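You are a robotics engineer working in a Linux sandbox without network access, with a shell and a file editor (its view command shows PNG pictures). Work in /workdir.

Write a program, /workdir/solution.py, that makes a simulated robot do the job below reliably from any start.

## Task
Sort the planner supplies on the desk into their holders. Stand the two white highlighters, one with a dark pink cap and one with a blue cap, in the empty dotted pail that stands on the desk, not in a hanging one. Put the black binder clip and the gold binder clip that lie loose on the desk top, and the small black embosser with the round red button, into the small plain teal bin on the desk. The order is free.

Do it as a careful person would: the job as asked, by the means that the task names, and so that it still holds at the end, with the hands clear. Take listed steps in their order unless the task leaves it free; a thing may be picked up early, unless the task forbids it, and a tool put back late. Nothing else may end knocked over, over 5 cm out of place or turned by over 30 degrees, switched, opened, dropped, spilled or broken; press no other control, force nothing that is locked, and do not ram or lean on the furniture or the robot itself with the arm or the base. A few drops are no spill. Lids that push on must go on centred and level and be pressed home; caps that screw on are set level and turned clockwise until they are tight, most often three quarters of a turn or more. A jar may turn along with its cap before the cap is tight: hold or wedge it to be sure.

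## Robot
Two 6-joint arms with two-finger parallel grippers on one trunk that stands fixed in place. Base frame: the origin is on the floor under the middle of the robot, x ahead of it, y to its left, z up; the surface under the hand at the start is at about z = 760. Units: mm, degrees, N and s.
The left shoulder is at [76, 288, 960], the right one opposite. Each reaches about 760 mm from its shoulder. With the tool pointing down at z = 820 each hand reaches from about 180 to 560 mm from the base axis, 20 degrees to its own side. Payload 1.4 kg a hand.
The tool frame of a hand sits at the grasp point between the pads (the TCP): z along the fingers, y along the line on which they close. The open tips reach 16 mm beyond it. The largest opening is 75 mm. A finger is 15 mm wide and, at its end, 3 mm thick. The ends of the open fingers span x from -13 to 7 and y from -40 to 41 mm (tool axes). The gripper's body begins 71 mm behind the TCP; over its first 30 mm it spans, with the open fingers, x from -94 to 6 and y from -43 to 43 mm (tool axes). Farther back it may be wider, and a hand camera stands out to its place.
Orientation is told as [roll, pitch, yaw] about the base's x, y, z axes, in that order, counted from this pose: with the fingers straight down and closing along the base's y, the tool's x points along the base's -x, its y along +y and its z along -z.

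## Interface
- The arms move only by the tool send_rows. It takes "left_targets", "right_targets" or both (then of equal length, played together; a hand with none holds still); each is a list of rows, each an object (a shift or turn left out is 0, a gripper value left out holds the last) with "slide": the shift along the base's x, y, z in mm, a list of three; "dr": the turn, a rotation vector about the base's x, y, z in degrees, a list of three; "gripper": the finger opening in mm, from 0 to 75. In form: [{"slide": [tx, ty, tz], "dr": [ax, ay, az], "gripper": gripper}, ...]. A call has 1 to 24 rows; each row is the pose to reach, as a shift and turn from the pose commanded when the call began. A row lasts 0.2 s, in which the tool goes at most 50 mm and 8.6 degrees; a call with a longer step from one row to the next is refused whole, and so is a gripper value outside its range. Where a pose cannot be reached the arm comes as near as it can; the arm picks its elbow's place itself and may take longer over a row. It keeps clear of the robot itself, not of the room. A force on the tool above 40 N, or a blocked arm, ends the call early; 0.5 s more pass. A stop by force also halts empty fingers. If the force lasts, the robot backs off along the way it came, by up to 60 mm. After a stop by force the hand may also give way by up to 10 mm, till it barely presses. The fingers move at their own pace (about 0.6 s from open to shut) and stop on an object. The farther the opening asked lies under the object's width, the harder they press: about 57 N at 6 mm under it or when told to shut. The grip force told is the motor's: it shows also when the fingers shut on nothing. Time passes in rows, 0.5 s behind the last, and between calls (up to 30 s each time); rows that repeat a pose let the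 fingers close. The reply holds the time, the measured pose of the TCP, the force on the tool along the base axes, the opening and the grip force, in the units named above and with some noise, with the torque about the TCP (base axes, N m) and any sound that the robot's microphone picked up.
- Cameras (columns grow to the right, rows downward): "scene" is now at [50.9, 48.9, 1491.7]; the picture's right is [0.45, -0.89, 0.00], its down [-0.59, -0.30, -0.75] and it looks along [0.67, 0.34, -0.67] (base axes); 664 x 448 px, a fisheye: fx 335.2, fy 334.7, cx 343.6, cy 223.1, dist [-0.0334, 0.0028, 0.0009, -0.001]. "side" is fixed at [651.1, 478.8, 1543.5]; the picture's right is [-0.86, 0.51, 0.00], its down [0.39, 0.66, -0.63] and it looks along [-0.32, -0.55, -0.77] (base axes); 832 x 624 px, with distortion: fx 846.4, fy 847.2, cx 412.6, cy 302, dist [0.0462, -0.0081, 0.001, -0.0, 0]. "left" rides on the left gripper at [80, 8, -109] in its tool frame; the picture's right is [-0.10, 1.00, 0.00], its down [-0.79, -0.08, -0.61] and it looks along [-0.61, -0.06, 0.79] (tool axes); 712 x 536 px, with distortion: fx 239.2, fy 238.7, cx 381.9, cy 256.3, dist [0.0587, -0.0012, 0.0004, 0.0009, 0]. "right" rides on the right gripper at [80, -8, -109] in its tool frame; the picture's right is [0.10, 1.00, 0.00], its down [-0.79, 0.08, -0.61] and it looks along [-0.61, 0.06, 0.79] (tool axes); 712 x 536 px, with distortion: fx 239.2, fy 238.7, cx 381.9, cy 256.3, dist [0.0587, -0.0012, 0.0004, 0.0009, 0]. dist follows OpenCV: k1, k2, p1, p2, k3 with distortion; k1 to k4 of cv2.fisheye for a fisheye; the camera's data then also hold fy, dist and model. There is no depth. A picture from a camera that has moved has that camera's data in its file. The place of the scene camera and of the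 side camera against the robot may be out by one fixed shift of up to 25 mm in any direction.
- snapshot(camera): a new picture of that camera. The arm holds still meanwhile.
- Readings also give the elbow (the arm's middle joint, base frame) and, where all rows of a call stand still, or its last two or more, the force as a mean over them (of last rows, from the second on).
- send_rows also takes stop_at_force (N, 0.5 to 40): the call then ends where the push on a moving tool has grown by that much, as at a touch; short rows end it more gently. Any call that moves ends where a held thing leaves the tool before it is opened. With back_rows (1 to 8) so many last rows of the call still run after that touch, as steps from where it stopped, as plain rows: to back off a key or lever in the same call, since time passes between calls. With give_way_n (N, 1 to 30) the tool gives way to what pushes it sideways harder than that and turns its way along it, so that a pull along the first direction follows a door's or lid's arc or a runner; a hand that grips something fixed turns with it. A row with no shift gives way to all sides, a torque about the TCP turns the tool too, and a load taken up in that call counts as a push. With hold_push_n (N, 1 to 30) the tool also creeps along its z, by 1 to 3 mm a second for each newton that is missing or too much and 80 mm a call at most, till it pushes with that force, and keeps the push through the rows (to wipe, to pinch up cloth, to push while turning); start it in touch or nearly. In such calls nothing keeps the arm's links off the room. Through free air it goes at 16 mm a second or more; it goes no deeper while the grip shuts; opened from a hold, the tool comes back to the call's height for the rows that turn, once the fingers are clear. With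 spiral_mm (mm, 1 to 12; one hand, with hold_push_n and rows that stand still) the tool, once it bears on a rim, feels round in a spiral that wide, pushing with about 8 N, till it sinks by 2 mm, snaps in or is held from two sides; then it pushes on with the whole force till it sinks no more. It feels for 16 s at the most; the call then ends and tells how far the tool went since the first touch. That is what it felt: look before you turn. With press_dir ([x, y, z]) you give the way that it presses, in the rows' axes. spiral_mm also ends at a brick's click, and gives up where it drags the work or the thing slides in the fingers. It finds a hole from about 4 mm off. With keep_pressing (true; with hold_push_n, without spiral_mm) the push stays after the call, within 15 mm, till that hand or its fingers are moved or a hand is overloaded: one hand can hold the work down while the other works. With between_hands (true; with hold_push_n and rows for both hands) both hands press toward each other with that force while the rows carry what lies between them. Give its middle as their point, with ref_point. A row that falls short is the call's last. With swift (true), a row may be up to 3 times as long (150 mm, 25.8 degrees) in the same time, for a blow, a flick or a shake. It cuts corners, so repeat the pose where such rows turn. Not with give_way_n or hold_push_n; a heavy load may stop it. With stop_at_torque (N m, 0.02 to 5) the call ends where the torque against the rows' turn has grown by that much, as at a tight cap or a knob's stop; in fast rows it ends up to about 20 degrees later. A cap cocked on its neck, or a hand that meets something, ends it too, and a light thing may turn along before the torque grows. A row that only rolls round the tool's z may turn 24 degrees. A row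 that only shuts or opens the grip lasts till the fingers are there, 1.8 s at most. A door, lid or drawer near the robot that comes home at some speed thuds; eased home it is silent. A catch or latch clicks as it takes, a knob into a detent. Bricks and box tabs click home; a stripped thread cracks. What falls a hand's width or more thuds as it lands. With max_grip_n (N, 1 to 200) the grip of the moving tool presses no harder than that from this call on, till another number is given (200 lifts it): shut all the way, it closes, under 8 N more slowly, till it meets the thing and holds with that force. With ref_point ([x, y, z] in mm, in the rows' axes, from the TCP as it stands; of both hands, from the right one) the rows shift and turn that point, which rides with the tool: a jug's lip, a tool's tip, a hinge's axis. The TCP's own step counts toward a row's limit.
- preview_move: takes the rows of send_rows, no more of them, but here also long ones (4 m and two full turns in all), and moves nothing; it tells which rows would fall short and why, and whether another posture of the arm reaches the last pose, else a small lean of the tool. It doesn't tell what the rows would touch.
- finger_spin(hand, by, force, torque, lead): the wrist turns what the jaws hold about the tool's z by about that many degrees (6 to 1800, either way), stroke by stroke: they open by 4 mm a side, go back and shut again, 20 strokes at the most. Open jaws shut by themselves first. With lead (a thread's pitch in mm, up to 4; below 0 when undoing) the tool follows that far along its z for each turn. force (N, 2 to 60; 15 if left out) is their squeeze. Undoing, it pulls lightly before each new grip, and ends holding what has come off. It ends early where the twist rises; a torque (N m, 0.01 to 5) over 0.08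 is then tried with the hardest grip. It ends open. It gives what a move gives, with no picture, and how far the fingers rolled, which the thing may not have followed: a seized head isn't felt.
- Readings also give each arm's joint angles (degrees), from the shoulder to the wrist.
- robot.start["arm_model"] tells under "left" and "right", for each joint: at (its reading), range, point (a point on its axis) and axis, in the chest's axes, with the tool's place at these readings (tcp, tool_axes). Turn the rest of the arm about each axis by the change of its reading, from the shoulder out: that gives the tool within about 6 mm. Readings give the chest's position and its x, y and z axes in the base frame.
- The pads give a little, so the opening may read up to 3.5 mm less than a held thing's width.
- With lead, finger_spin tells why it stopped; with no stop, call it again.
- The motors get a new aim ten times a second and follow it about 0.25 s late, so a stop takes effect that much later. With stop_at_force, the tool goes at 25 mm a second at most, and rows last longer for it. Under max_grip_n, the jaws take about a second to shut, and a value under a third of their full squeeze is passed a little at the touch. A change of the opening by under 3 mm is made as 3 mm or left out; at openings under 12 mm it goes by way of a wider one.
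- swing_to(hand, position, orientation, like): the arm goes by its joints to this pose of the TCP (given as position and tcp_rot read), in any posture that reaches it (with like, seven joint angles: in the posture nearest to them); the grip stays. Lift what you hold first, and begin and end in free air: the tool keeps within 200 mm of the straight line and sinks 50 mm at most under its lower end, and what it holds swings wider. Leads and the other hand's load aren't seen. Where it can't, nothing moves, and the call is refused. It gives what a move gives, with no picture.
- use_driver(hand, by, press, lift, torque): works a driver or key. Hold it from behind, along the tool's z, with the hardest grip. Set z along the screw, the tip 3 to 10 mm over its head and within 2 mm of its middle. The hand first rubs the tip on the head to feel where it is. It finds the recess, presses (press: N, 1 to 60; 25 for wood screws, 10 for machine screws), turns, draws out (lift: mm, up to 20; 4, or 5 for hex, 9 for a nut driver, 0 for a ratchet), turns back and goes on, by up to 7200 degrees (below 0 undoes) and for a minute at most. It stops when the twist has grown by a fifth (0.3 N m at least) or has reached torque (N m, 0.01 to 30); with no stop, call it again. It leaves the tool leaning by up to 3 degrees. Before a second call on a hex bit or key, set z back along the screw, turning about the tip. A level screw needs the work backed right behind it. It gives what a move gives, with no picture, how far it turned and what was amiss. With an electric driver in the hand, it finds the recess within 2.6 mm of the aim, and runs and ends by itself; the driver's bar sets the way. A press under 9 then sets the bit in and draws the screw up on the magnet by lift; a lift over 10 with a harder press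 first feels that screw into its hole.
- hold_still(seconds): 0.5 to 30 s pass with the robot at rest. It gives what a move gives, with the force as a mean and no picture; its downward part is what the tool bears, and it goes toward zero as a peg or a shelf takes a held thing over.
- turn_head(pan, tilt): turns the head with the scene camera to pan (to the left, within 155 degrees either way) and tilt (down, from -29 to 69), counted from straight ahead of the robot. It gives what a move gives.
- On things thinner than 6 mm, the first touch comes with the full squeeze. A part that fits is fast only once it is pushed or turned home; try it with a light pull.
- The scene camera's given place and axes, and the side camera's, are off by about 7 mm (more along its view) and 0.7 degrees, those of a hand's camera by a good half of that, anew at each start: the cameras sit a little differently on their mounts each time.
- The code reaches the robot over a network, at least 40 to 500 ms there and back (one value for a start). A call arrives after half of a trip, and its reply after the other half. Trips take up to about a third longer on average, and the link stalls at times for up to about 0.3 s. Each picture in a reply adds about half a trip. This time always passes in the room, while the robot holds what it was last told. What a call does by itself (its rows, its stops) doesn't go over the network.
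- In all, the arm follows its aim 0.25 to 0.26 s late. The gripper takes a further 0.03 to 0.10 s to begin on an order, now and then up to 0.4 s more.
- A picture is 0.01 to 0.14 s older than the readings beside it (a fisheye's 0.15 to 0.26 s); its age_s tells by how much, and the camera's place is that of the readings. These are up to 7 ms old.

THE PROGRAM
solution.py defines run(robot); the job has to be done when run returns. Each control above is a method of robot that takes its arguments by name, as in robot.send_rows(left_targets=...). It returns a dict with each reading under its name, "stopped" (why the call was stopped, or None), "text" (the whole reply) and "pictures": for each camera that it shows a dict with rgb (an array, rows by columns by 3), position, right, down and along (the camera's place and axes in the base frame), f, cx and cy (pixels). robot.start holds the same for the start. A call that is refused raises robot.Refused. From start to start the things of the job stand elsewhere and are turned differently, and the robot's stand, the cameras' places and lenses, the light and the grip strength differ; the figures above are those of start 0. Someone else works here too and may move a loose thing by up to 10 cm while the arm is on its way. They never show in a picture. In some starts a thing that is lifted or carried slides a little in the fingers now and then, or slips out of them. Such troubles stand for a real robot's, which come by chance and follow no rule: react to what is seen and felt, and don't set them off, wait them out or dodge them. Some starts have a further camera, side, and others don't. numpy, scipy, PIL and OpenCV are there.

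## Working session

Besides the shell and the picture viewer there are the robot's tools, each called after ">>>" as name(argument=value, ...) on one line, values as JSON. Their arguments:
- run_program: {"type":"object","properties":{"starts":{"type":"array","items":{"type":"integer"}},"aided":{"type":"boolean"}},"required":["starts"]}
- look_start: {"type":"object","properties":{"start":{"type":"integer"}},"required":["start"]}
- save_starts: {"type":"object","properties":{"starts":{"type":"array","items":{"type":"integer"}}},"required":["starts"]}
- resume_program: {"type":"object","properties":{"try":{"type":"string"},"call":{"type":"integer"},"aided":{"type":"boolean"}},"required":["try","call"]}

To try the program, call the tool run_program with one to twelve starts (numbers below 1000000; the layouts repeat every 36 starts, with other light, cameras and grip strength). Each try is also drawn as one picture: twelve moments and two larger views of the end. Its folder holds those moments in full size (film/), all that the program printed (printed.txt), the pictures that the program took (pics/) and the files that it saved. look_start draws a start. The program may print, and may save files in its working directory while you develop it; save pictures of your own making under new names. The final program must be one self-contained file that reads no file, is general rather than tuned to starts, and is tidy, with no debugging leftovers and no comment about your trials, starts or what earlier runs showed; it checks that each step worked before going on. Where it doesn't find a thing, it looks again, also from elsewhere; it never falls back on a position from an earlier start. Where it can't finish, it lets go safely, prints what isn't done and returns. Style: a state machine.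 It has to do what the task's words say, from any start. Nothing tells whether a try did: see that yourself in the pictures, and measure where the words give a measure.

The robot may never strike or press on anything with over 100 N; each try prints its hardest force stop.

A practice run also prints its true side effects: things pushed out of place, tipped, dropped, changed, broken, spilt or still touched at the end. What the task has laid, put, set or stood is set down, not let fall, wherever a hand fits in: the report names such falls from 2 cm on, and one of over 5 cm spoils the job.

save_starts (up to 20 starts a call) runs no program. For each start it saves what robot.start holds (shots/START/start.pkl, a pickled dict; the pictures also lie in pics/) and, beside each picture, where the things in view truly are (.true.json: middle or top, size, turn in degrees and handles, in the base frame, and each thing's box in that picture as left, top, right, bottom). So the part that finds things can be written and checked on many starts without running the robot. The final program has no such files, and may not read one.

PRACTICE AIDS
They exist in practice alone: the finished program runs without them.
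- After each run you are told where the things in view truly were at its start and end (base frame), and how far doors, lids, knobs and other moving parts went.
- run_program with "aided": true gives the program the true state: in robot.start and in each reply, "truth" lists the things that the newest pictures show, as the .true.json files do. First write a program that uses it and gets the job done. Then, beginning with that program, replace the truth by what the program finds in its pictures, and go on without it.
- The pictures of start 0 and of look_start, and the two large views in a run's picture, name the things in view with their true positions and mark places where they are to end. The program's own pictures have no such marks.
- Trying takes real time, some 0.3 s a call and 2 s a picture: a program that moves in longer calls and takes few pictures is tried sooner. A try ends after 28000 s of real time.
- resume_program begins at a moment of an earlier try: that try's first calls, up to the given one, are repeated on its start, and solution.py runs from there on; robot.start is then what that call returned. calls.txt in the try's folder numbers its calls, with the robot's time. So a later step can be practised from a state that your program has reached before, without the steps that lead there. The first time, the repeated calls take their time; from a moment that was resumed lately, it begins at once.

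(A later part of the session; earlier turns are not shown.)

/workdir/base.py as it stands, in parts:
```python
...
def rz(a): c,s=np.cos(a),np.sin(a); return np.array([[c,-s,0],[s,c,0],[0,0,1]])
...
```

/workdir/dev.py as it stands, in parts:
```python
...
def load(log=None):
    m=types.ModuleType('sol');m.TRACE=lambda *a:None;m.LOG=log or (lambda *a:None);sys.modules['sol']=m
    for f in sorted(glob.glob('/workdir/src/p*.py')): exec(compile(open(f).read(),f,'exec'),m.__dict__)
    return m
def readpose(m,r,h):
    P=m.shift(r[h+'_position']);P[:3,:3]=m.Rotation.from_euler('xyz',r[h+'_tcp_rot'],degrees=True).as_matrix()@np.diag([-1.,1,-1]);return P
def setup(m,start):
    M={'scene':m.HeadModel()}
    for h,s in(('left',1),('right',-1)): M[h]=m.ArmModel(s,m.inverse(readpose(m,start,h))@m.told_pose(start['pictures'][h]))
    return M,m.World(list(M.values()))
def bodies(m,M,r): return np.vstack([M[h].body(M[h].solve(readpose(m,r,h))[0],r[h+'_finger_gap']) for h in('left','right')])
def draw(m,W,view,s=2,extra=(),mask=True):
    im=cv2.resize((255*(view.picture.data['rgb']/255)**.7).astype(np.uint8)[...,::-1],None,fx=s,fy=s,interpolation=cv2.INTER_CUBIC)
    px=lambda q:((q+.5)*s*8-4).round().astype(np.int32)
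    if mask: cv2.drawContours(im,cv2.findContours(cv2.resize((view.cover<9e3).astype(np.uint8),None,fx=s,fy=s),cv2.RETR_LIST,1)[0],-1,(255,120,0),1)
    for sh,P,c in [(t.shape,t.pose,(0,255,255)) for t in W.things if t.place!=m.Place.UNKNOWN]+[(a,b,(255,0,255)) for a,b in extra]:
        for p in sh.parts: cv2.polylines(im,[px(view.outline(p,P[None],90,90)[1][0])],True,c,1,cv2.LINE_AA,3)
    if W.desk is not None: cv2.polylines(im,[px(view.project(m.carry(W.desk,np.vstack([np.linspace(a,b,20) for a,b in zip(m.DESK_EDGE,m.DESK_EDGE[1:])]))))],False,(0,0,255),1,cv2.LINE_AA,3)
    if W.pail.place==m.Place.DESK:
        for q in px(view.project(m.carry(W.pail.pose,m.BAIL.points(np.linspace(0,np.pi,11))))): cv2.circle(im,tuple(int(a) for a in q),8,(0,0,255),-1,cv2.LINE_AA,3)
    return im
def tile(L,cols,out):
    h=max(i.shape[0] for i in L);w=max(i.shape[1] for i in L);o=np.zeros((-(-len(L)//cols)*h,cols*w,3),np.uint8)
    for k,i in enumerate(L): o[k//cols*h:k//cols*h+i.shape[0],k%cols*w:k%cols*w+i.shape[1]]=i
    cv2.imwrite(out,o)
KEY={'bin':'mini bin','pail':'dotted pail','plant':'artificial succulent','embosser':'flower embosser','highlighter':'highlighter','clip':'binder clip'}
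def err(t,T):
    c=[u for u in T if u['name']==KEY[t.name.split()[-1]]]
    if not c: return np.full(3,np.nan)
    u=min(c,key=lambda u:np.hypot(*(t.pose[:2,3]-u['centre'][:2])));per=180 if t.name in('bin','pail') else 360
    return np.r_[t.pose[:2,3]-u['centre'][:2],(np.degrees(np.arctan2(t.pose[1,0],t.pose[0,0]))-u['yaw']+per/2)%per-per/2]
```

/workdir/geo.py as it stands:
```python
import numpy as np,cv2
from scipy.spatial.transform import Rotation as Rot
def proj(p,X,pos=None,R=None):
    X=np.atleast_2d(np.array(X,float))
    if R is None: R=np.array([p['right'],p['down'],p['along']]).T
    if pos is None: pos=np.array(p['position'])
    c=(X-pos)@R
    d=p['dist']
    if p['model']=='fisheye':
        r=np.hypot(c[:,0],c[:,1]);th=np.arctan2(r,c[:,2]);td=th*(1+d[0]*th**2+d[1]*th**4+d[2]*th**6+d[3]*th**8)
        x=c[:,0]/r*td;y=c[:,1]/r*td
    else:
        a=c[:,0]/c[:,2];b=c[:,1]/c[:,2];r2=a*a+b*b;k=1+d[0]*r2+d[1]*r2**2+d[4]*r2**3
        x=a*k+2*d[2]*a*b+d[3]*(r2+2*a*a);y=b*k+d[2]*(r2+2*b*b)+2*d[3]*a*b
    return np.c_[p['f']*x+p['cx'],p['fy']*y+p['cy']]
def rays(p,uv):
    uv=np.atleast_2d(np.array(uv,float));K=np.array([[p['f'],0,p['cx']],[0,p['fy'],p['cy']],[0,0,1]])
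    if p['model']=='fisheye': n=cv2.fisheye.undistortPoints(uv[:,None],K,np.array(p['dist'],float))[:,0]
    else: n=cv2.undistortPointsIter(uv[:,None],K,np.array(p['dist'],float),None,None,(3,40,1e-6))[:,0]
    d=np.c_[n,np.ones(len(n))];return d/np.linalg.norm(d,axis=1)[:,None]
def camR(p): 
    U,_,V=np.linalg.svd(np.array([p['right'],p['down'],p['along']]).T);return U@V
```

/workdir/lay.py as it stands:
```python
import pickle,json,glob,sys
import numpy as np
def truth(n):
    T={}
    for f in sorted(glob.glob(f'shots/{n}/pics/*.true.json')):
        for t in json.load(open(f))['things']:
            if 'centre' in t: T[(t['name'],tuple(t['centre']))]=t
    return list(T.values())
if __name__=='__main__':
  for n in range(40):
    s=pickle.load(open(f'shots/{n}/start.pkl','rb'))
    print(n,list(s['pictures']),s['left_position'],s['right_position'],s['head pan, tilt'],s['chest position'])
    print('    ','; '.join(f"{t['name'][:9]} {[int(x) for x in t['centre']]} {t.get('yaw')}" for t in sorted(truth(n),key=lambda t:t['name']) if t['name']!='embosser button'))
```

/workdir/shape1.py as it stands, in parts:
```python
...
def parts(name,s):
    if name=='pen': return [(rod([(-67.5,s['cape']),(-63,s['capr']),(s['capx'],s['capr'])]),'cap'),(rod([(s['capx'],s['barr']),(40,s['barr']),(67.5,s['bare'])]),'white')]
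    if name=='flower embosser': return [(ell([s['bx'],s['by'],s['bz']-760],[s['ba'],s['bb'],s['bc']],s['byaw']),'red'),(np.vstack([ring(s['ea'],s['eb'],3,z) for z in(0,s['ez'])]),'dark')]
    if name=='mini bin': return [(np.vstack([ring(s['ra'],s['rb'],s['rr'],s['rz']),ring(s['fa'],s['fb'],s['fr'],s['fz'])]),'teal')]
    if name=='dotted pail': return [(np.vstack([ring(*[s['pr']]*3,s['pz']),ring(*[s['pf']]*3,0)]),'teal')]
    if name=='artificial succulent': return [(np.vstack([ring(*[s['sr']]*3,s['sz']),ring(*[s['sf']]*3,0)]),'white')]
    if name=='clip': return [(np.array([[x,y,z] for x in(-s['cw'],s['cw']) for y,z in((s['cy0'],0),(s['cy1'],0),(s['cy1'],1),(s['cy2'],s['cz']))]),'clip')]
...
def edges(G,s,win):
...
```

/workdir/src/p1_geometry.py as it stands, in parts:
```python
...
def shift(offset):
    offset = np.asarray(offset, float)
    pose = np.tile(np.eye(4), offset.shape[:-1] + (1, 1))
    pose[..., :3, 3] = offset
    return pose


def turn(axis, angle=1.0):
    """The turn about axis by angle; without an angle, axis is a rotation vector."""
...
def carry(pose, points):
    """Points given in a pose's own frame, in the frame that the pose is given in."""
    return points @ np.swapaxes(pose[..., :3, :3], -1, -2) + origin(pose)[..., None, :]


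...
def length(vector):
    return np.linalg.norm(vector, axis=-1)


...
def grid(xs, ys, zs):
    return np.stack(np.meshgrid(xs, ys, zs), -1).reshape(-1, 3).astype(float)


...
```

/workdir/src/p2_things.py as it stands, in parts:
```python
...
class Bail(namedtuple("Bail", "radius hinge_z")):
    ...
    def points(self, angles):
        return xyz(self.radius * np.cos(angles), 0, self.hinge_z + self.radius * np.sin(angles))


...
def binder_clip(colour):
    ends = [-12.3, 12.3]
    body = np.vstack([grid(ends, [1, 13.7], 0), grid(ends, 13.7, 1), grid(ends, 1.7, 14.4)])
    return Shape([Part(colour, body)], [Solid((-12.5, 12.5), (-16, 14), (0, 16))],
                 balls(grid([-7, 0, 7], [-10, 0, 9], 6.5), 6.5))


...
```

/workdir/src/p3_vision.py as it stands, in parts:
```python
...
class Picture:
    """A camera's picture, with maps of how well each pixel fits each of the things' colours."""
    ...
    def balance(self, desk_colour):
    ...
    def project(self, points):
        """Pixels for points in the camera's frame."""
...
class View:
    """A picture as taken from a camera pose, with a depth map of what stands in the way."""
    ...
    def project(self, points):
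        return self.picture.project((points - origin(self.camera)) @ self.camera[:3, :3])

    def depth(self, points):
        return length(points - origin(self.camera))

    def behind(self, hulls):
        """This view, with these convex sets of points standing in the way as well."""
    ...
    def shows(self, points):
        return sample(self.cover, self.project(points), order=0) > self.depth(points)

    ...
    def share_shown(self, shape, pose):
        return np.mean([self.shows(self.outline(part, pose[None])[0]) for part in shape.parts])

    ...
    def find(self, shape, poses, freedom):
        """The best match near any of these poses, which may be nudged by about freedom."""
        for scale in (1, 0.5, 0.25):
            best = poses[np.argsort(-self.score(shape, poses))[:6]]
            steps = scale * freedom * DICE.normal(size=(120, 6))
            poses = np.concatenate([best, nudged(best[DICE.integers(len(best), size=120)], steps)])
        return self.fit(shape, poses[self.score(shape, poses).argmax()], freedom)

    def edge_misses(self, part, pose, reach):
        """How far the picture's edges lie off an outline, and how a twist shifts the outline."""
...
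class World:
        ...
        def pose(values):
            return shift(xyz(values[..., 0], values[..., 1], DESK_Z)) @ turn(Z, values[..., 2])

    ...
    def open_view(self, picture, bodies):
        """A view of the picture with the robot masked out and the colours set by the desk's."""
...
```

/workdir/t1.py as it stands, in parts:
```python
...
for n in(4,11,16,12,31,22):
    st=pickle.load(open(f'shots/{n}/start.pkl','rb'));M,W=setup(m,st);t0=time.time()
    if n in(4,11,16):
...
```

View /workdir/v/a.png

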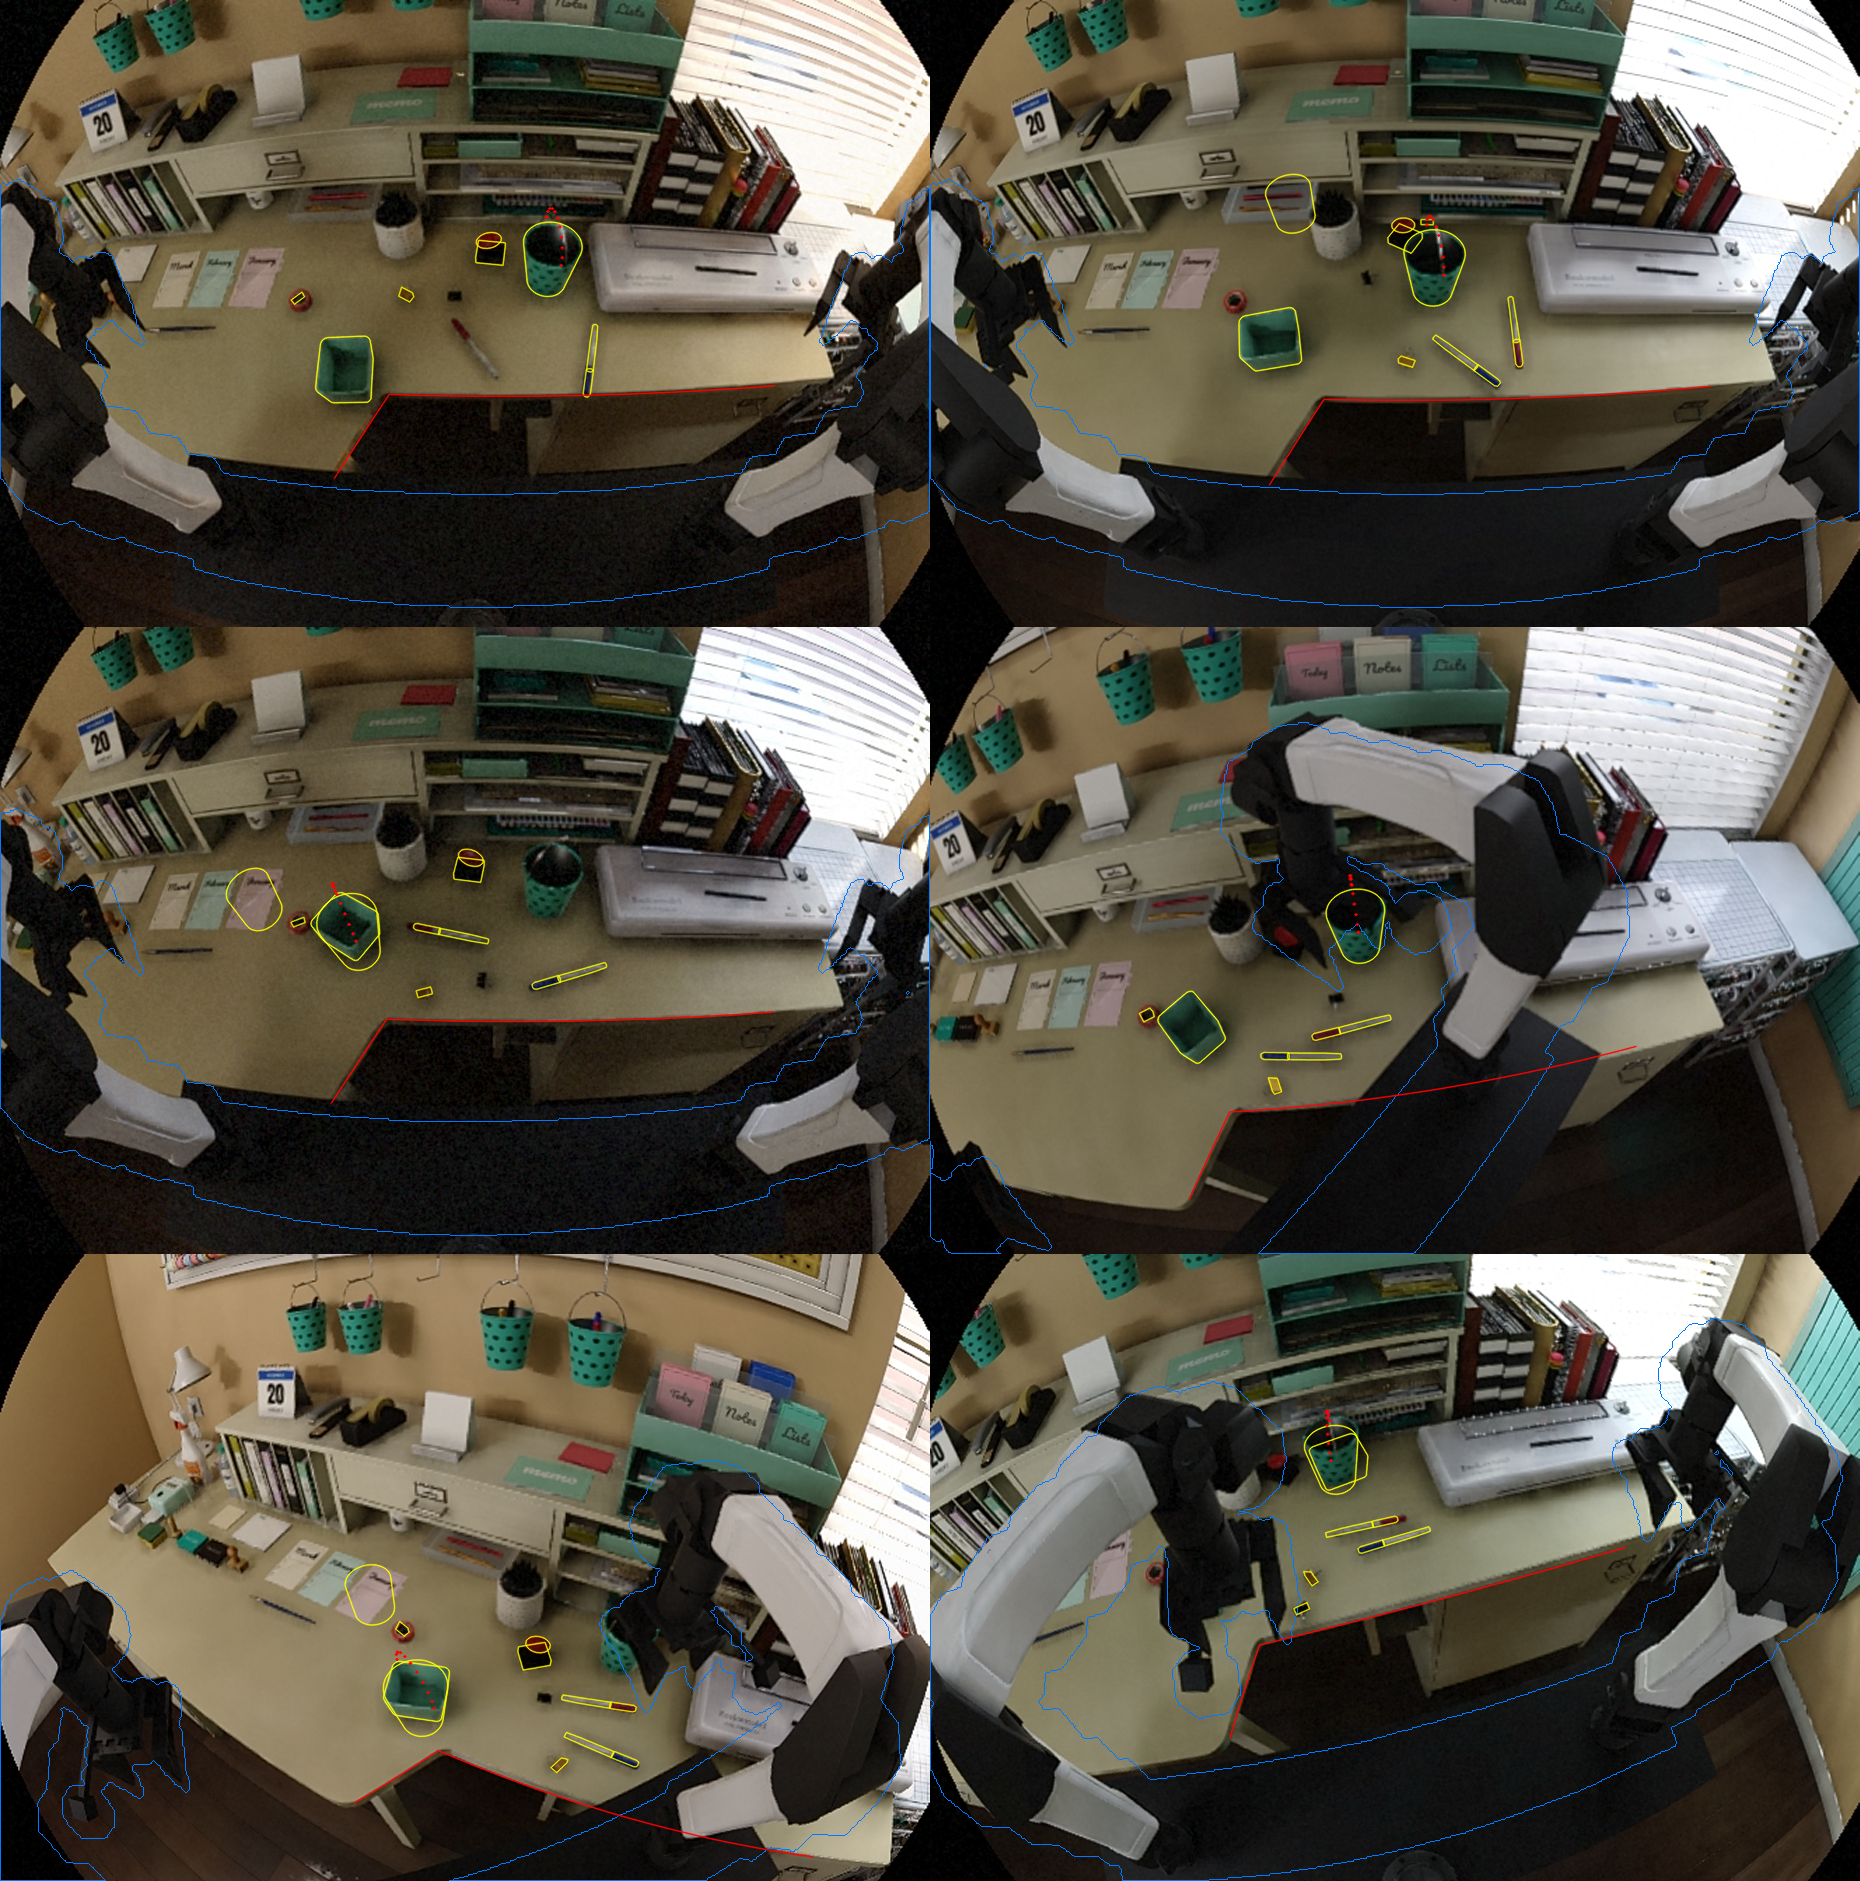

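```bash
cd /workdir; cat > tmp.py <<'E'
from dev import *
from geo import proj
from base import rz
Gs,s=pickle.load(open('shape1.pkl','rb'));L=[]
for G in Gs:
  for t in G['T']:
    if t['kind']!='clip': continue
    c=np.array(t['centre']);V=sorted(G['V'],key=lambda w:np.linalg.norm(w['C']-c));k=0
    for w in V:
        q=proj(w['p'],c,w['C'],w['R'])[0]
        if ((c-w['C'])@w['R'])[2]<50 or not(40<q[0]<670 and 40<q[1]<490) or (180<q[0]<605 and q[1]>200): continue
        im=cv2.resize(cv2.getRectSubPix(w['p']['rgb'][...,::-1].copy(),(60,60),tuple(q)),None,fx=4,fy=4,interpolation=cv2.INTER_CUBIC);im=(255*(im/255)**.7).astype(np.uint8)
        for a,col in(([20,0,0],(0,0,255)),([0,20,0],(0,255,0)),([0,0,0],(255,255,255))):
            u=(proj(w['p'],rz(np.radians(t['yaw']))@a+[c[0],c[1],760],w['C'],w['R'])[0]-q)*4+120;cv2.circle(im,tuple(int(x) for x in u),2,col,-1)
        L.append(im);k+=1
        if k==3: break
for f,q in(('052_left',(270,212)),('056_left',(225,205)),('056_left',(385,200)),('040_left',(110,95)),('045_left',(70,240)),('062_left',(385,205))):
    im=cv2.imread(f'runs/007_start16/pics/{f}.png');L.append((255*(cv2.resize(cv2.getRectSubPix(im,(100,100),q),(240,240),interpolation=cv2.INTER_CUBIC)/255)**.7).astype(np.uint8))
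tile(L,6,'v/a.png')
E
python3 tmp.py
```

```text
(no output)
```

View /workdir/v/a.png

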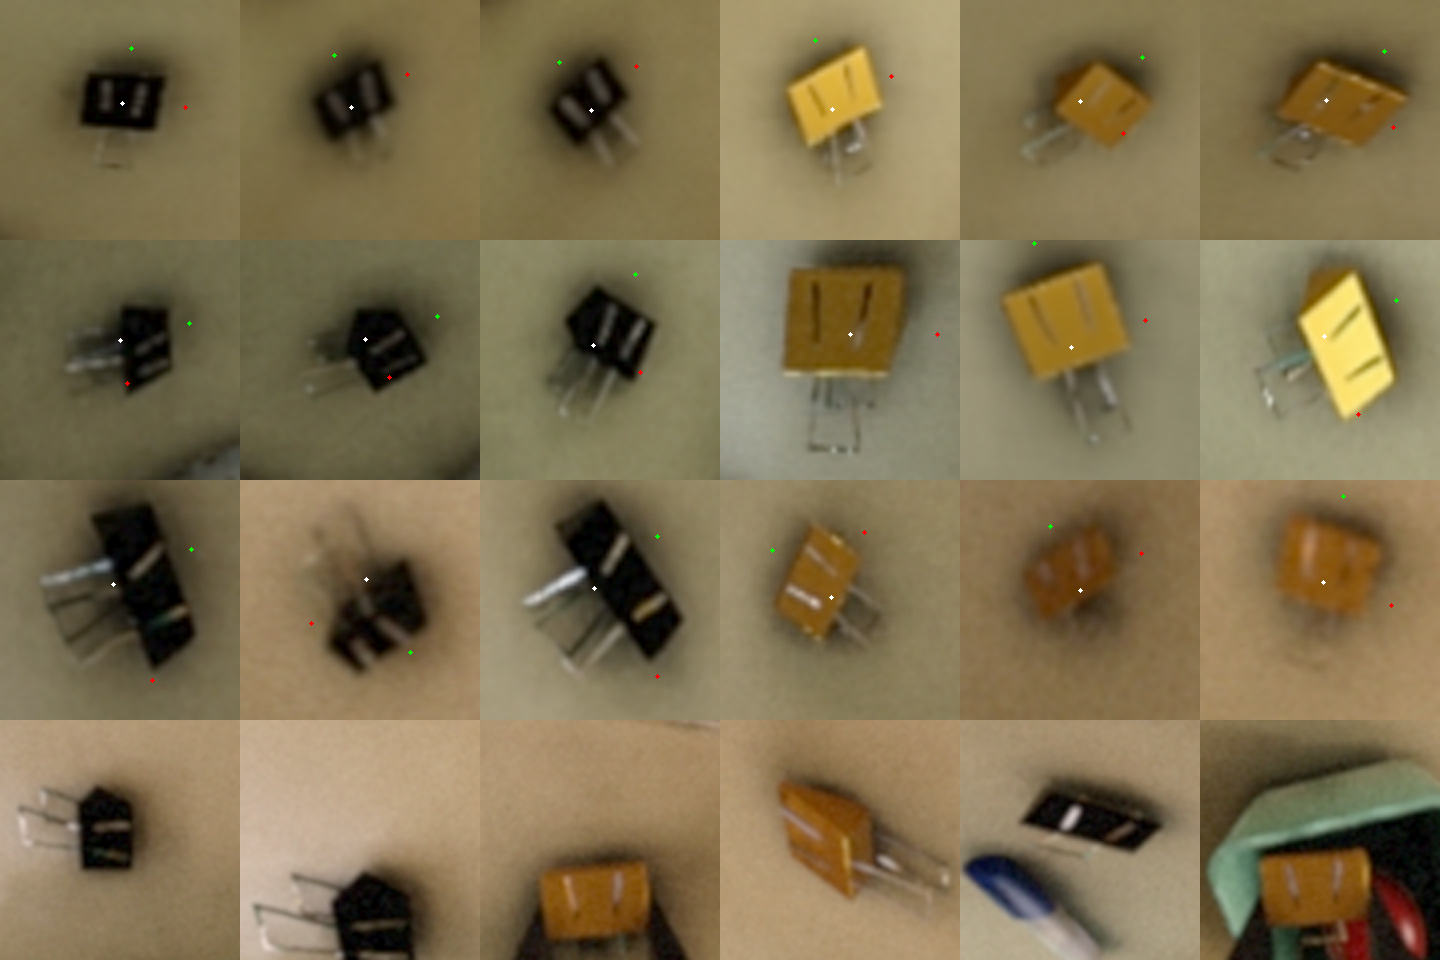

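```bash
cd /workdir; cat > tmp.py <<'E'
from dev import *
from scipy.optimize import minimize
m=load();Gs,s=pickle.load(open('shape1.pkl','rb'));C=[];PV=[]
GM=np.full((536,712),1e4);cv2.fillPoly(GM,[np.array([[300,210],[335,210],[335,325],[430,325],[430,205],[470,210],[605,340],[605,400],[550,470],[510,536],[270,536],[240,450],[180,380],[185,330]])],0)
class V0(m.View):
    def __init__(s,p,c): s.picture,s.camera,s.cover=p,c,GM
L=[]
for G in Gs:
  for w in G['V']:
    p=m.Picture(w['p'],None);cam=m.shift(w['C']);cam[:3,:3]=w['R'];v=V0(p,cam)
    hsv=cv2.cvtColor(p.rgb,cv2.COLOR_RGB2HSV);k=(hsv[...,0]>35)&(hsv[...,0]<80)&(hsv[...,1]>.12)&(hsv[...,1]<.5)&(hsv[...,2]>70);p.balance(np.median(p.rgb[k],0));p.colours={};p.edges={k:p.edges[k] for k in('gold','dark')}
    for t in G['T']:
        P=m.shift([*t['centre'][:2],760])@m.turn(m.Z,t['yaw']*m.DEG)
        if t['kind']=='clip' and v.share_shown(m.binder_clip('dark'),P)==1 and v.depth(P[:3,3])<300: C.append((v,P,t['col']))
        if t['kind']=='dotted pail':
            d=P[:3,3]+[0,0,130]-w['C'];g=m.carry(P,m.grid(np.arange(-70,70,.5),0,np.arange(190,70,-.5))).reshape(280,240,3).transpose(1,0,2)
            if v.shows(g[::10,::10]).mean()>.85 and abs(d@P[:3,1])/m.length(d)>.45:
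                q=v.project(g).astype(np.float32);im=(255*(cv2.remap(p.data['rgb'],q[...,0],q[...,1],cv2.INTER_CUBIC)[...,::-1]/255)**.6).astype(np.uint8).copy()
                for x,y,z in m.BAIL.points(np.linspace(0,np.pi,9)): cv2.circle(im,(int(140+2*x),int(2*(190-z))),1,(0,0,255),-1)
                L.append((m.length(d),im))
    p.rgb=p.rgb[:1]
tile([i for d,i in sorted(L,key=lambda a:a[0])[:10]],5,'v/a.png');print(len(C),len(L))
def cost(x):
    body=np.vstack([m.grid([-x[6],x[6]],x[2*i],x[2*i+1]) for i in range(3)]);c=0
    for v,P,col in C[::2]:
        r=v.edge_misses(m.Part(col,body),P,3.5)
        if len(r)<10: c+=48;continue
        e=r[:,6]-r[:,:2]@np.linalg.lstsq(r[:,:2],r[:,6],rcond=None)[0];c+=np.log1p(e**2).sum()+.3*np.log1p(r[:,6]**2).sum()+48-len(r)
    return c/len(C)*2/48
print(cost([1,0,13.7,0,1.7,14.4,12.3]),cost([1,0,14,8,1,16,12.3]))
r=minimize(cost,[1,0,14,8,1,16,12.3],method='Powell',options=dict(xtol=.05,ftol=1e-2,maxfev=400));print(r.x,r.fun)
E
python3 tmp.py
```

```text
0 18Traceback (most recent call last):
  File "/workdir/tmp.py", line 30, in <module>
    print(cost([1,0,13.7,0,1.7,14.4,12.3]),cost([1,0,14,8,1,16,12.3]))
          ~~~~^^^^^^^^^^^^^^^^^^^^^^^^^^^^
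  File "/workdir/tmp.py", line 29, in cost
    return c/len(C)*2/48
           ~^~~~~~~
ZeroDivisionError: division by zero
```

View /workdir/v/a.png

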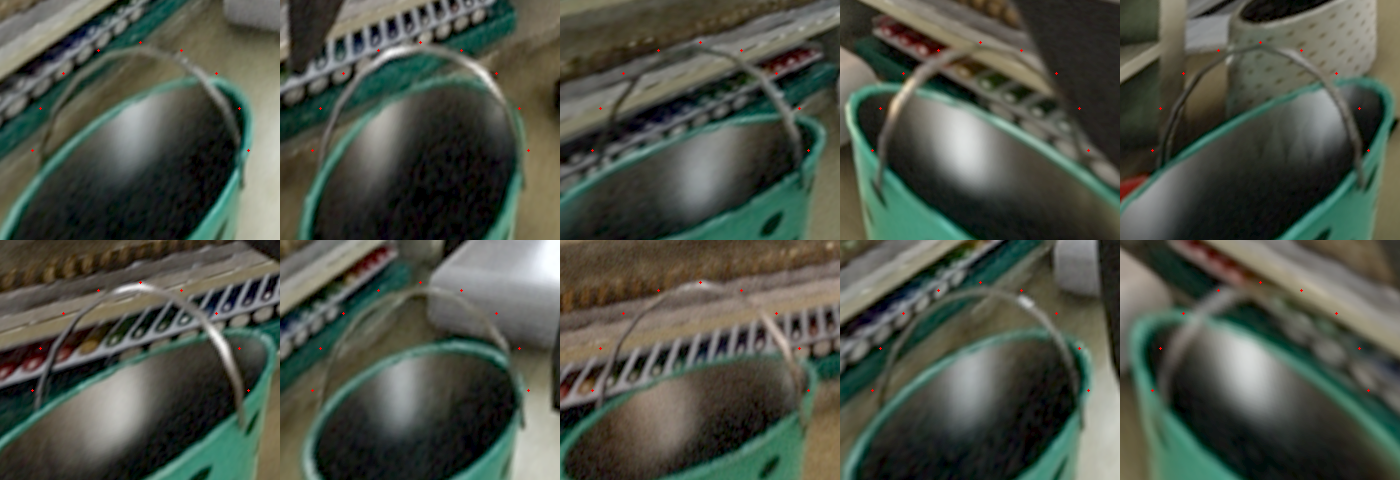

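```bash
cd /workdir; sed -i 's/v.depth(P\[:3,3\])<300/v.depth(P[:3,3])<400/' tmp.py; python3 tmp.py
cat > tmp2.py <<'E'
from dev import *
from scipy.optimize import minimize
m=load();D=[]
def tips(x,gap=75):
    # x: front, inner, t16, t-4, t-30, ztip, back
    tip=np.vstack([m.grid([back,x[0]],[x[1],x[1]+t],z) for z,back,t in((x[5],x[6],x[2]),(-4,-8,x[3]),(-30,-20,x[4]))])
    return m.Shape([m.Part('dark',(tip+gap/2*m.Y)*[1,s,1]) for s in(1,-1)])
x0=np.array([5.5,1,1.5,7,15,16,-3]);F=np.array([3,3,3,1e-4,1e-4,1e-4]);L=[];acc=0
for n in range(40):
    st=pickle.load(open(f'shots/{n}/start.pkl','rb'));M,W=setup(m,st)
    for h in('left','right'):
        p=m.Picture(st['pictures'][h],M[h]);W.open_view(p,bodies(m,M,st))
        v=m.View(p,M[h].mount).behind([m.grid([-20,7],[-90,90],[-24,-60])])
        s=v.find(tips(x0),m.shift(m.DICE.normal(size=(400,3))*5),F)
        if s.score>.6:
            D.append((h,s.pose[:3,3],s.score))
            if h=='left':
                g=m.grid(7,np.arange(-62,62,.125),np.arange(30,-36,-.125)).reshape(992,528,3).transpose(1,0,2)+s.pose[:3,3];q=v.project(g).astype(np.float32)
                acc=acc+cv2.remap(-p.edges['dark'],q[...,0],q[...,1],cv2.INTER_LINEAR)
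for h in('left','right'):
    a=np.array([d[1] for d in D if d[0]==h]);print(h,len(a),a.mean(0),a.std(0))
im=cv2.cvtColor((acc/acc.max()*255).astype(np.uint8),8)
for y in range(-60,61,10):
    for z in range(-30,30,10): cv2.circle(im,((y+62)*8,(30-z)*8),2,(0,0,255) if z else (0,255,0),-1)
cv2.imwrite('v/b.png',im)
print([ (n,G['cal'][:,6:9]) for n,G in zip((4,11,16),pickle.load(open('shape1.pkl','rb'))[0])])
E
python3 tmp2.py
```

```text
82 18
0.7497334183266867 0.6279195894637243
[ 1.5 -1.3 15.5  5.9  1.5 14.  12.3] 0.30964289832985165
left 37 [-1.9 -0.2  4.6] [3.6 2.5 4.2]
right 28 [-0.9  0.1  0.8] [3.8 3.4 4.3]
[(4, array([[ 3. , -1.9, -0.4],
       [-5.8,  0.1,  5.4]])), (11, array([[ 3. , -1.3,  4.6],
       [ 5.6, -2.6, -4.7]])), (16, array([[ 2.4, -2.4, -1.9],
       [-7.2, -1.8,  2.6]]))]
```

View /workdir/v/b.png

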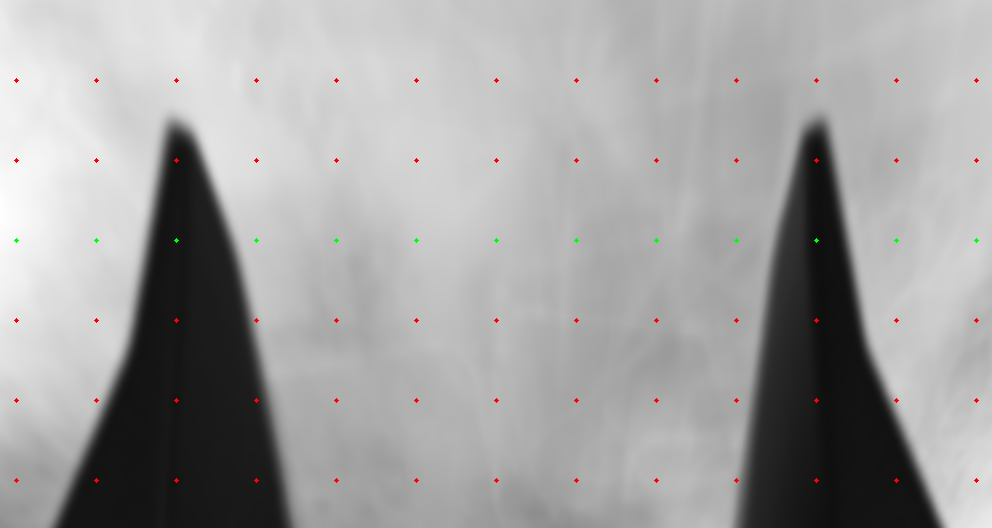

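```bash
cd /workdir; cat > src/p1_geometry.py <<'E'
"""Sort the planner supplies: highlighters into the pail, clips and embosser into the bin.

Things are found by fitting the outlines of their known shapes to the pictures. The same
outlines calibrate the arms and cameras while the job goes on. Grips, set-downs and ways are
planned against a model of the desk, and a state machine (class Job) checks every step.

Lengths are in mm, angles in radians, and poses are 4 x 4 matrices, alone or in batches.
"""

import enum
from collections import Counter, namedtuple

import cv2
import numpy as np
from scipy.ndimage import gaussian_filter1d, map_coordinates
from scipy.spatial.transform import Rotation

DEG = np.pi / 180
DESK_Z = 760.0
X, Y, Z = np.eye(3)
DOWN = np.diag([-1.0, 1, -1, 1])
DICE = np.random.default_rng(0)


# ---------------------------------------------------------------------------- geometry

def shift(offset):
    offset = np.asarray(offset, float)
    pose = np.tile(np.eye(4), offset.shape[:-1] + (1, 1))
    pose[..., :3, 3] = offset
    return pose


def turn(axis, angle=1.0):
    """The turn about axis by angle; without an angle, axis is a rotation vector."""
    vector = np.asarray(axis, float) * np.asarray(angle, float)[..., None]
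    pose = shift(np.zeros(vector.shape))
    matrices = Rotation.from_rotvec(vector.reshape(-1, 3)).as_matrix()
    pose[..., :3, :3] = matrices.reshape(vector.shape + (3,))
    return pose


def xyz(x, y, z):
    return np.stack(np.broadcast_arrays(x, y, z), -1).astype(float)


def grid(xs, ys, zs):
    return xyz(*np.meshgrid(xs, ys, zs)).reshape(-1, 3)


def origin(pose):
    return pose[..., :3, 3]


def inverse(pose):
    return np.linalg.inv(pose)


def length(vector):
    return np.linalg.norm(vector, axis=-1)


def unit(vector):
    return vector / (length(vector)[..., None] + 1e-9)


def bearing(vector):
    return np.arctan2(vector[..., 1], vector[..., 0])


def ramp(value, zero_at, one_at):
    return np.clip((value - zero_at) / (one_at - zero_at), 0, 1)


def excess(value, limit):
    return np.maximum(value - limit, 0)


def carry(pose, points):
    """Points given in a pose's own frame, in the frame that the pose is given in."""
    return points @ np.swapaxes(pose[..., :3, :3], -1, -2) + origin(pose)[..., None, :]


def balls(centres, radius):
    """Rows of x, y, z and radius."""
    centres = np.reshape(centres, (-1, 3))
    return np.c_[centres, np.full(len(centres), radius)].astype(float)


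def carry_balls(pose, rows):
    centres = carry(pose, rows[..., :3])
    return np.concatenate([centres, 0 * centres[..., :1] + rows[..., 3:]], -1)


def bottom(rows):
    return (rows[..., 2] - rows[..., 3]).min(-1)


def nudged(pose, twist):
    """The pose shifted by twist[:3] and turned about its own origin by twist[3:]."""
    moved = turn(twist[..., 3:]) @ pose
    moved[..., :3, 3] = origin(pose) + twist[..., :3]
    return moved


def twist_between(start, end):
    rotation = end[..., :3, :3] @ np.swapaxes(start[..., :3, :3], -1, -2)
    return np.concatenate([origin(end) - origin(start),
                           Rotation.from_matrix(rotation).as_rotvec()], -1)


def apart(first, second, distance, angle):
    """How far two poses differ, as a multiple of this distance or of this angle."""
    twist = twist_between(first, second)
    return np.maximum(length(twist[..., :3]) / distance, length(twist[..., 3:]) / angle)


def cheapest(cost, ranges, draws, rounds, seeds=(), enough=-np.inf):
    """The values within ranges with the least batched cost: random draws, then bred further."""
    low, high = np.array(ranges, float).T
    values = np.vstack([*seeds, DICE.uniform(low, high, (draws, len(low)))])
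    costs = cost(values)
    for scale in np.geomspace(0.15, 0.015, rounds):
        if costs.min() <= enough:
            break
        best = np.argsort(costs)[:16]
        parent, first, second = values[DICE.choice(best, (3, 128))]
        noise = DICE.normal(size=parent.shape) * (DICE.random(parent.shape) < 0.5)
        steps = 0.8 * (first - second) + scale * noise * (high - low)
        children = np.clip(parent + DICE.random((len(parent), 1)) * steps, low, high)
        values, costs = np.vstack([values[best], children]), np.r_[costs[best], cost(children)]
    return values[costs.argmin()], costs.min()


# ---------------------------------------------------------------------------- the robot's build

# Rows of balls that fill a finger: their z, the x of the rearmost, their radius and number.
FINGER = np.vstack([balls(grid(np.linspace(back, 7 - radius, count), radius, z), radius)
                    for z, back, radius, count in (
                        (14, -2, 2, 2), (8, -8, 2.5, 3), (2, -12, 3, 3), (-5, -17, 3.8, 4),
                        (-13, -23, 4.8, 4), (-24, -31, 7, 4), (-38, -44, 10.5, 4),
                        (-56, -84, 15, 5))])
PALM = np.vstack([balls(grid([-80, -44, -8], [-29, 0, 29], -76), 18),
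                  balls(grid(-44, 0, [-105, -135, -165]), 33),
                  balls(grid([0, 25, 50], 0, -120), 11), balls(grid(89, [-6, 6], -120), 25)])
LINKS = {1: balls(grid(0, 0, [170, 264]), 52),
         2: balls(grid([50, 100, 150, 200], 0, 55), 40),
         3: balls([[0, 0, 0], [35, 0, 50], [74, 0, 68]], 42)}


def hand_balls(gap):
    """Balls that fill the hand at this opening, in the tool frame."""
    gap = np.asarray(gap, float)[..., None, None]
    finger = FINGER + gap * [0, 0.5, 0, 0]
    return np.concatenate([finger, finger * [1, -1, 1, 1], PALM + 0 * gap], -2)


class HeadModel:
    """The errors in the told place of the head camera."""

    spread = np.repeat([12, 0.8 * DEG], 3)
    drift = np.repeat([0.2, 0.02 * DEG], 3)

    def __init__(self):
        self.errors = np.zeros(6)

    def frames(self, told, errors):
        """The camera's carrier in the base frame, and the camera on its carrier."""
        carrier = shift(errors[..., :3]) @ told @ turn(errors[..., 3:])
        return carrier, shift(0 * errors[..., :3])


class ArmModel:
    """An arm's kinematics, and the errors of its joints, its foot and its camera's mount."""

    spread = np.repeat([1 * DEG, 3 * DEG, 10, 4, 0.3 * DEG], 3)
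    drift = np.repeat([0.07 * DEG, 0.2 * DEG, 0.8, 0.05, 0], 3)
    axes = (Z, Y, Y, Y, Z, X)
    links = ((20, 0, 0), (0, 0, 264), (245, 0, 60), (74, 0, 0), (0, 0, 0), (166.3, 0, -44))
    tool_turn = turn(Y, 90 * DEG)
    lowest = np.array([-140, -84, -60, -85, -85, -115]) * DEG
    highest = np.array([140, 114, 72, 85, 85, 115]) * DEG
    sag_per_lever = np.array([0, 0.001, 0.0017, 0.003, 0.008, 0]) * DEG

    def __init__(self, side, mount):
        self.foot = np.array([60.0, 300.0 * side, 960.0])
        self.parked = np.array([80 * side, -30, 45, 15, 0, 0]) * DEG
        self.mount = mount
        self.errors = np.zeros(15)

    def chain(self, joints):
        """The frames after each of the six joints, and the tool's, as the motors read them."""
        frames, frame = [], shift(self.foot)
        for index, (axis, link) in enumerate(zip(self.axes, self.links)):
            frames.append(frame @ turn(axis, joints[..., index]))
            frame = frames[-1] @ shift(link)
        return np.array(frames + [frame @ self.tool_turn])

    def solve(self, tool):
        """Joints for a read tool pose, elbow up, and by how many mm it is out of reach."""
        flange = tool @ inverse(shift(self.links[5]) @ self.tool_turn)
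        wrist = origin(flange) - self.foot
        swing = bearing(wrist)
        local = turn(Z, -swing) @ flange
        pitch = np.arctan2(-local[..., 2, 0], local[..., 0, 0])
        yaw = np.arcsin(np.clip(local[..., 1, 0], -1, 1))
        roll = np.arctan2(-local[..., 1, 2], local[..., 1, 1])
        out = length(wrist[..., :2]) - self.links[0][0] - self.links[3][0] * np.cos(pitch)
        up = wrist[..., 2] + self.links[3][0] * np.sin(pitch)
        upper, fore, span = length(self.links[1]), length(self.links[2]), np.hypot(out, up)
        lift = np.arccos(np.clip((upper**2 + span**2 - fore**2) / (2 * upper * span), -1, 1))
        bend = np.arccos(np.clip((upper**2 + fore**2 - span**2) / (2 * upper * fore), -1, 1))
        shoulder = np.pi / 2 - np.arctan2(up, out) - lift
        elbow = np.pi / 2 + np.arctan2(self.links[2][2], self.links[2][0]) - bend
        joints = np.stack([swing, shoulder, elbow, pitch - shoulder - elbow, yaw, roll], -1)
        return joints, excess(span, upper + fore)

    def sag(self, joints):
        frames = self.chain(joints)
        weight_at = origin(frames[5]) + 70 * frames[5][..., :3, 0]
        levers = [(np.cross(weight_at - origin(frame), -Z) * (frame[..., :3, :3] @ axis)).sum(-1)
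                  for frame, axis in zip(frames, self.axes)]
        return np.stack(levers, -1) * self.sag_per_lever

    def true_chain(self, joints, errors):
        """Where the frames really are when the motors read these joints."""
        return shift(errors[..., 6:9]) @ self.chain(joints + self.sag(joints) + errors[..., :6])

    def joints_for(self, tool):
        """What the motors must read for the tool to be really here, and the mm out of reach."""
        bent, short = self.solve(shift(-self.errors[6:9]) @ tool)
        bent = bent - self.errors[:6]
        return bent - self.sag(bent), short

    def overreach(self, joints):
        """By how many degrees the worst joint is out of its range; below 0 within it."""
        return np.maximum(self.lowest - joints, joints - self.highest).max(-1) / DEG

    def frames(self, told, errors):
        """The tool in the base frame and the camera on the tool, for a told camera pose."""
        joints = self.solve(told @ inverse(self.mount))[0]
        mount = shift(errors[..., 9:12]) @ self.mount @ turn(errors[..., 12:])
        return self.true_chain(joints, errors)[-1], mount

    def body(self, joints, *riders):
        """Balls that fill the arm, and the balls that ride with its tool, in the base frame."""
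        frames = self.true_chain(joints, self.errors)
        return np.concatenate([carry_balls(frames[index], rows) for index, rows in LINKS.items()]
                              + [carry_balls(frames[-1], rows) for rows in riders], -2)


E
cat > src/p2_things.py <<'E'
# ---------------------------------------------------------------------------- the things

def corner_distance(first, second):
    inside = np.minimum(np.maximum(first, second), 0)
    return inside + np.sqrt(excess(first, 0) ** 2 + excess(second, 0) ** 2)


class Solid(namedtuple("Solid", "x y z corner taper wall", defaults=(0, 0, 0))):
    """An upright box over three ranges; it may have round corners, narrow down and be hollow."""

    def distance(self, points):
        x, y, z = np.moveaxis(points, -1, 0)
        dx, dy, dz = (np.maximum(low - value, value - high)
                      for value, (low, high) in zip((x, y, z), self))
        out = corner_distance(dx + self.corner, dy + self.corner) - self.corner
        out = out + self.taper * excess(self.z[1], z)
        return corner_distance(np.maximum(out, -out - self.wall) if self.wall else out, dz)


class Arch(namedtuple("Arch", "x y z")):
    """A wire bent to a half ellipse that spans three ranges."""

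    def points(self, angles):
        return xyz(self.x[1] * np.cos(angles), 0, self.z[0] + np.ptp(self.z) * np.sin(angles))

    def distance(self, points):
        rise = excess(points[..., 2], self.z[0]) / np.ptp(self.z)
        nearest = self.points(np.arctan2(rise, points[..., 0] / self.x[1]))
        return length(points - nearest) - self.y[1]


def ring(half_x, half_y, corner, z, count=32):
    angle = (np.arange(count) + 0.5) * 2 * np.pi / count
    cos, sin = np.cos(angle), np.sin(angle)
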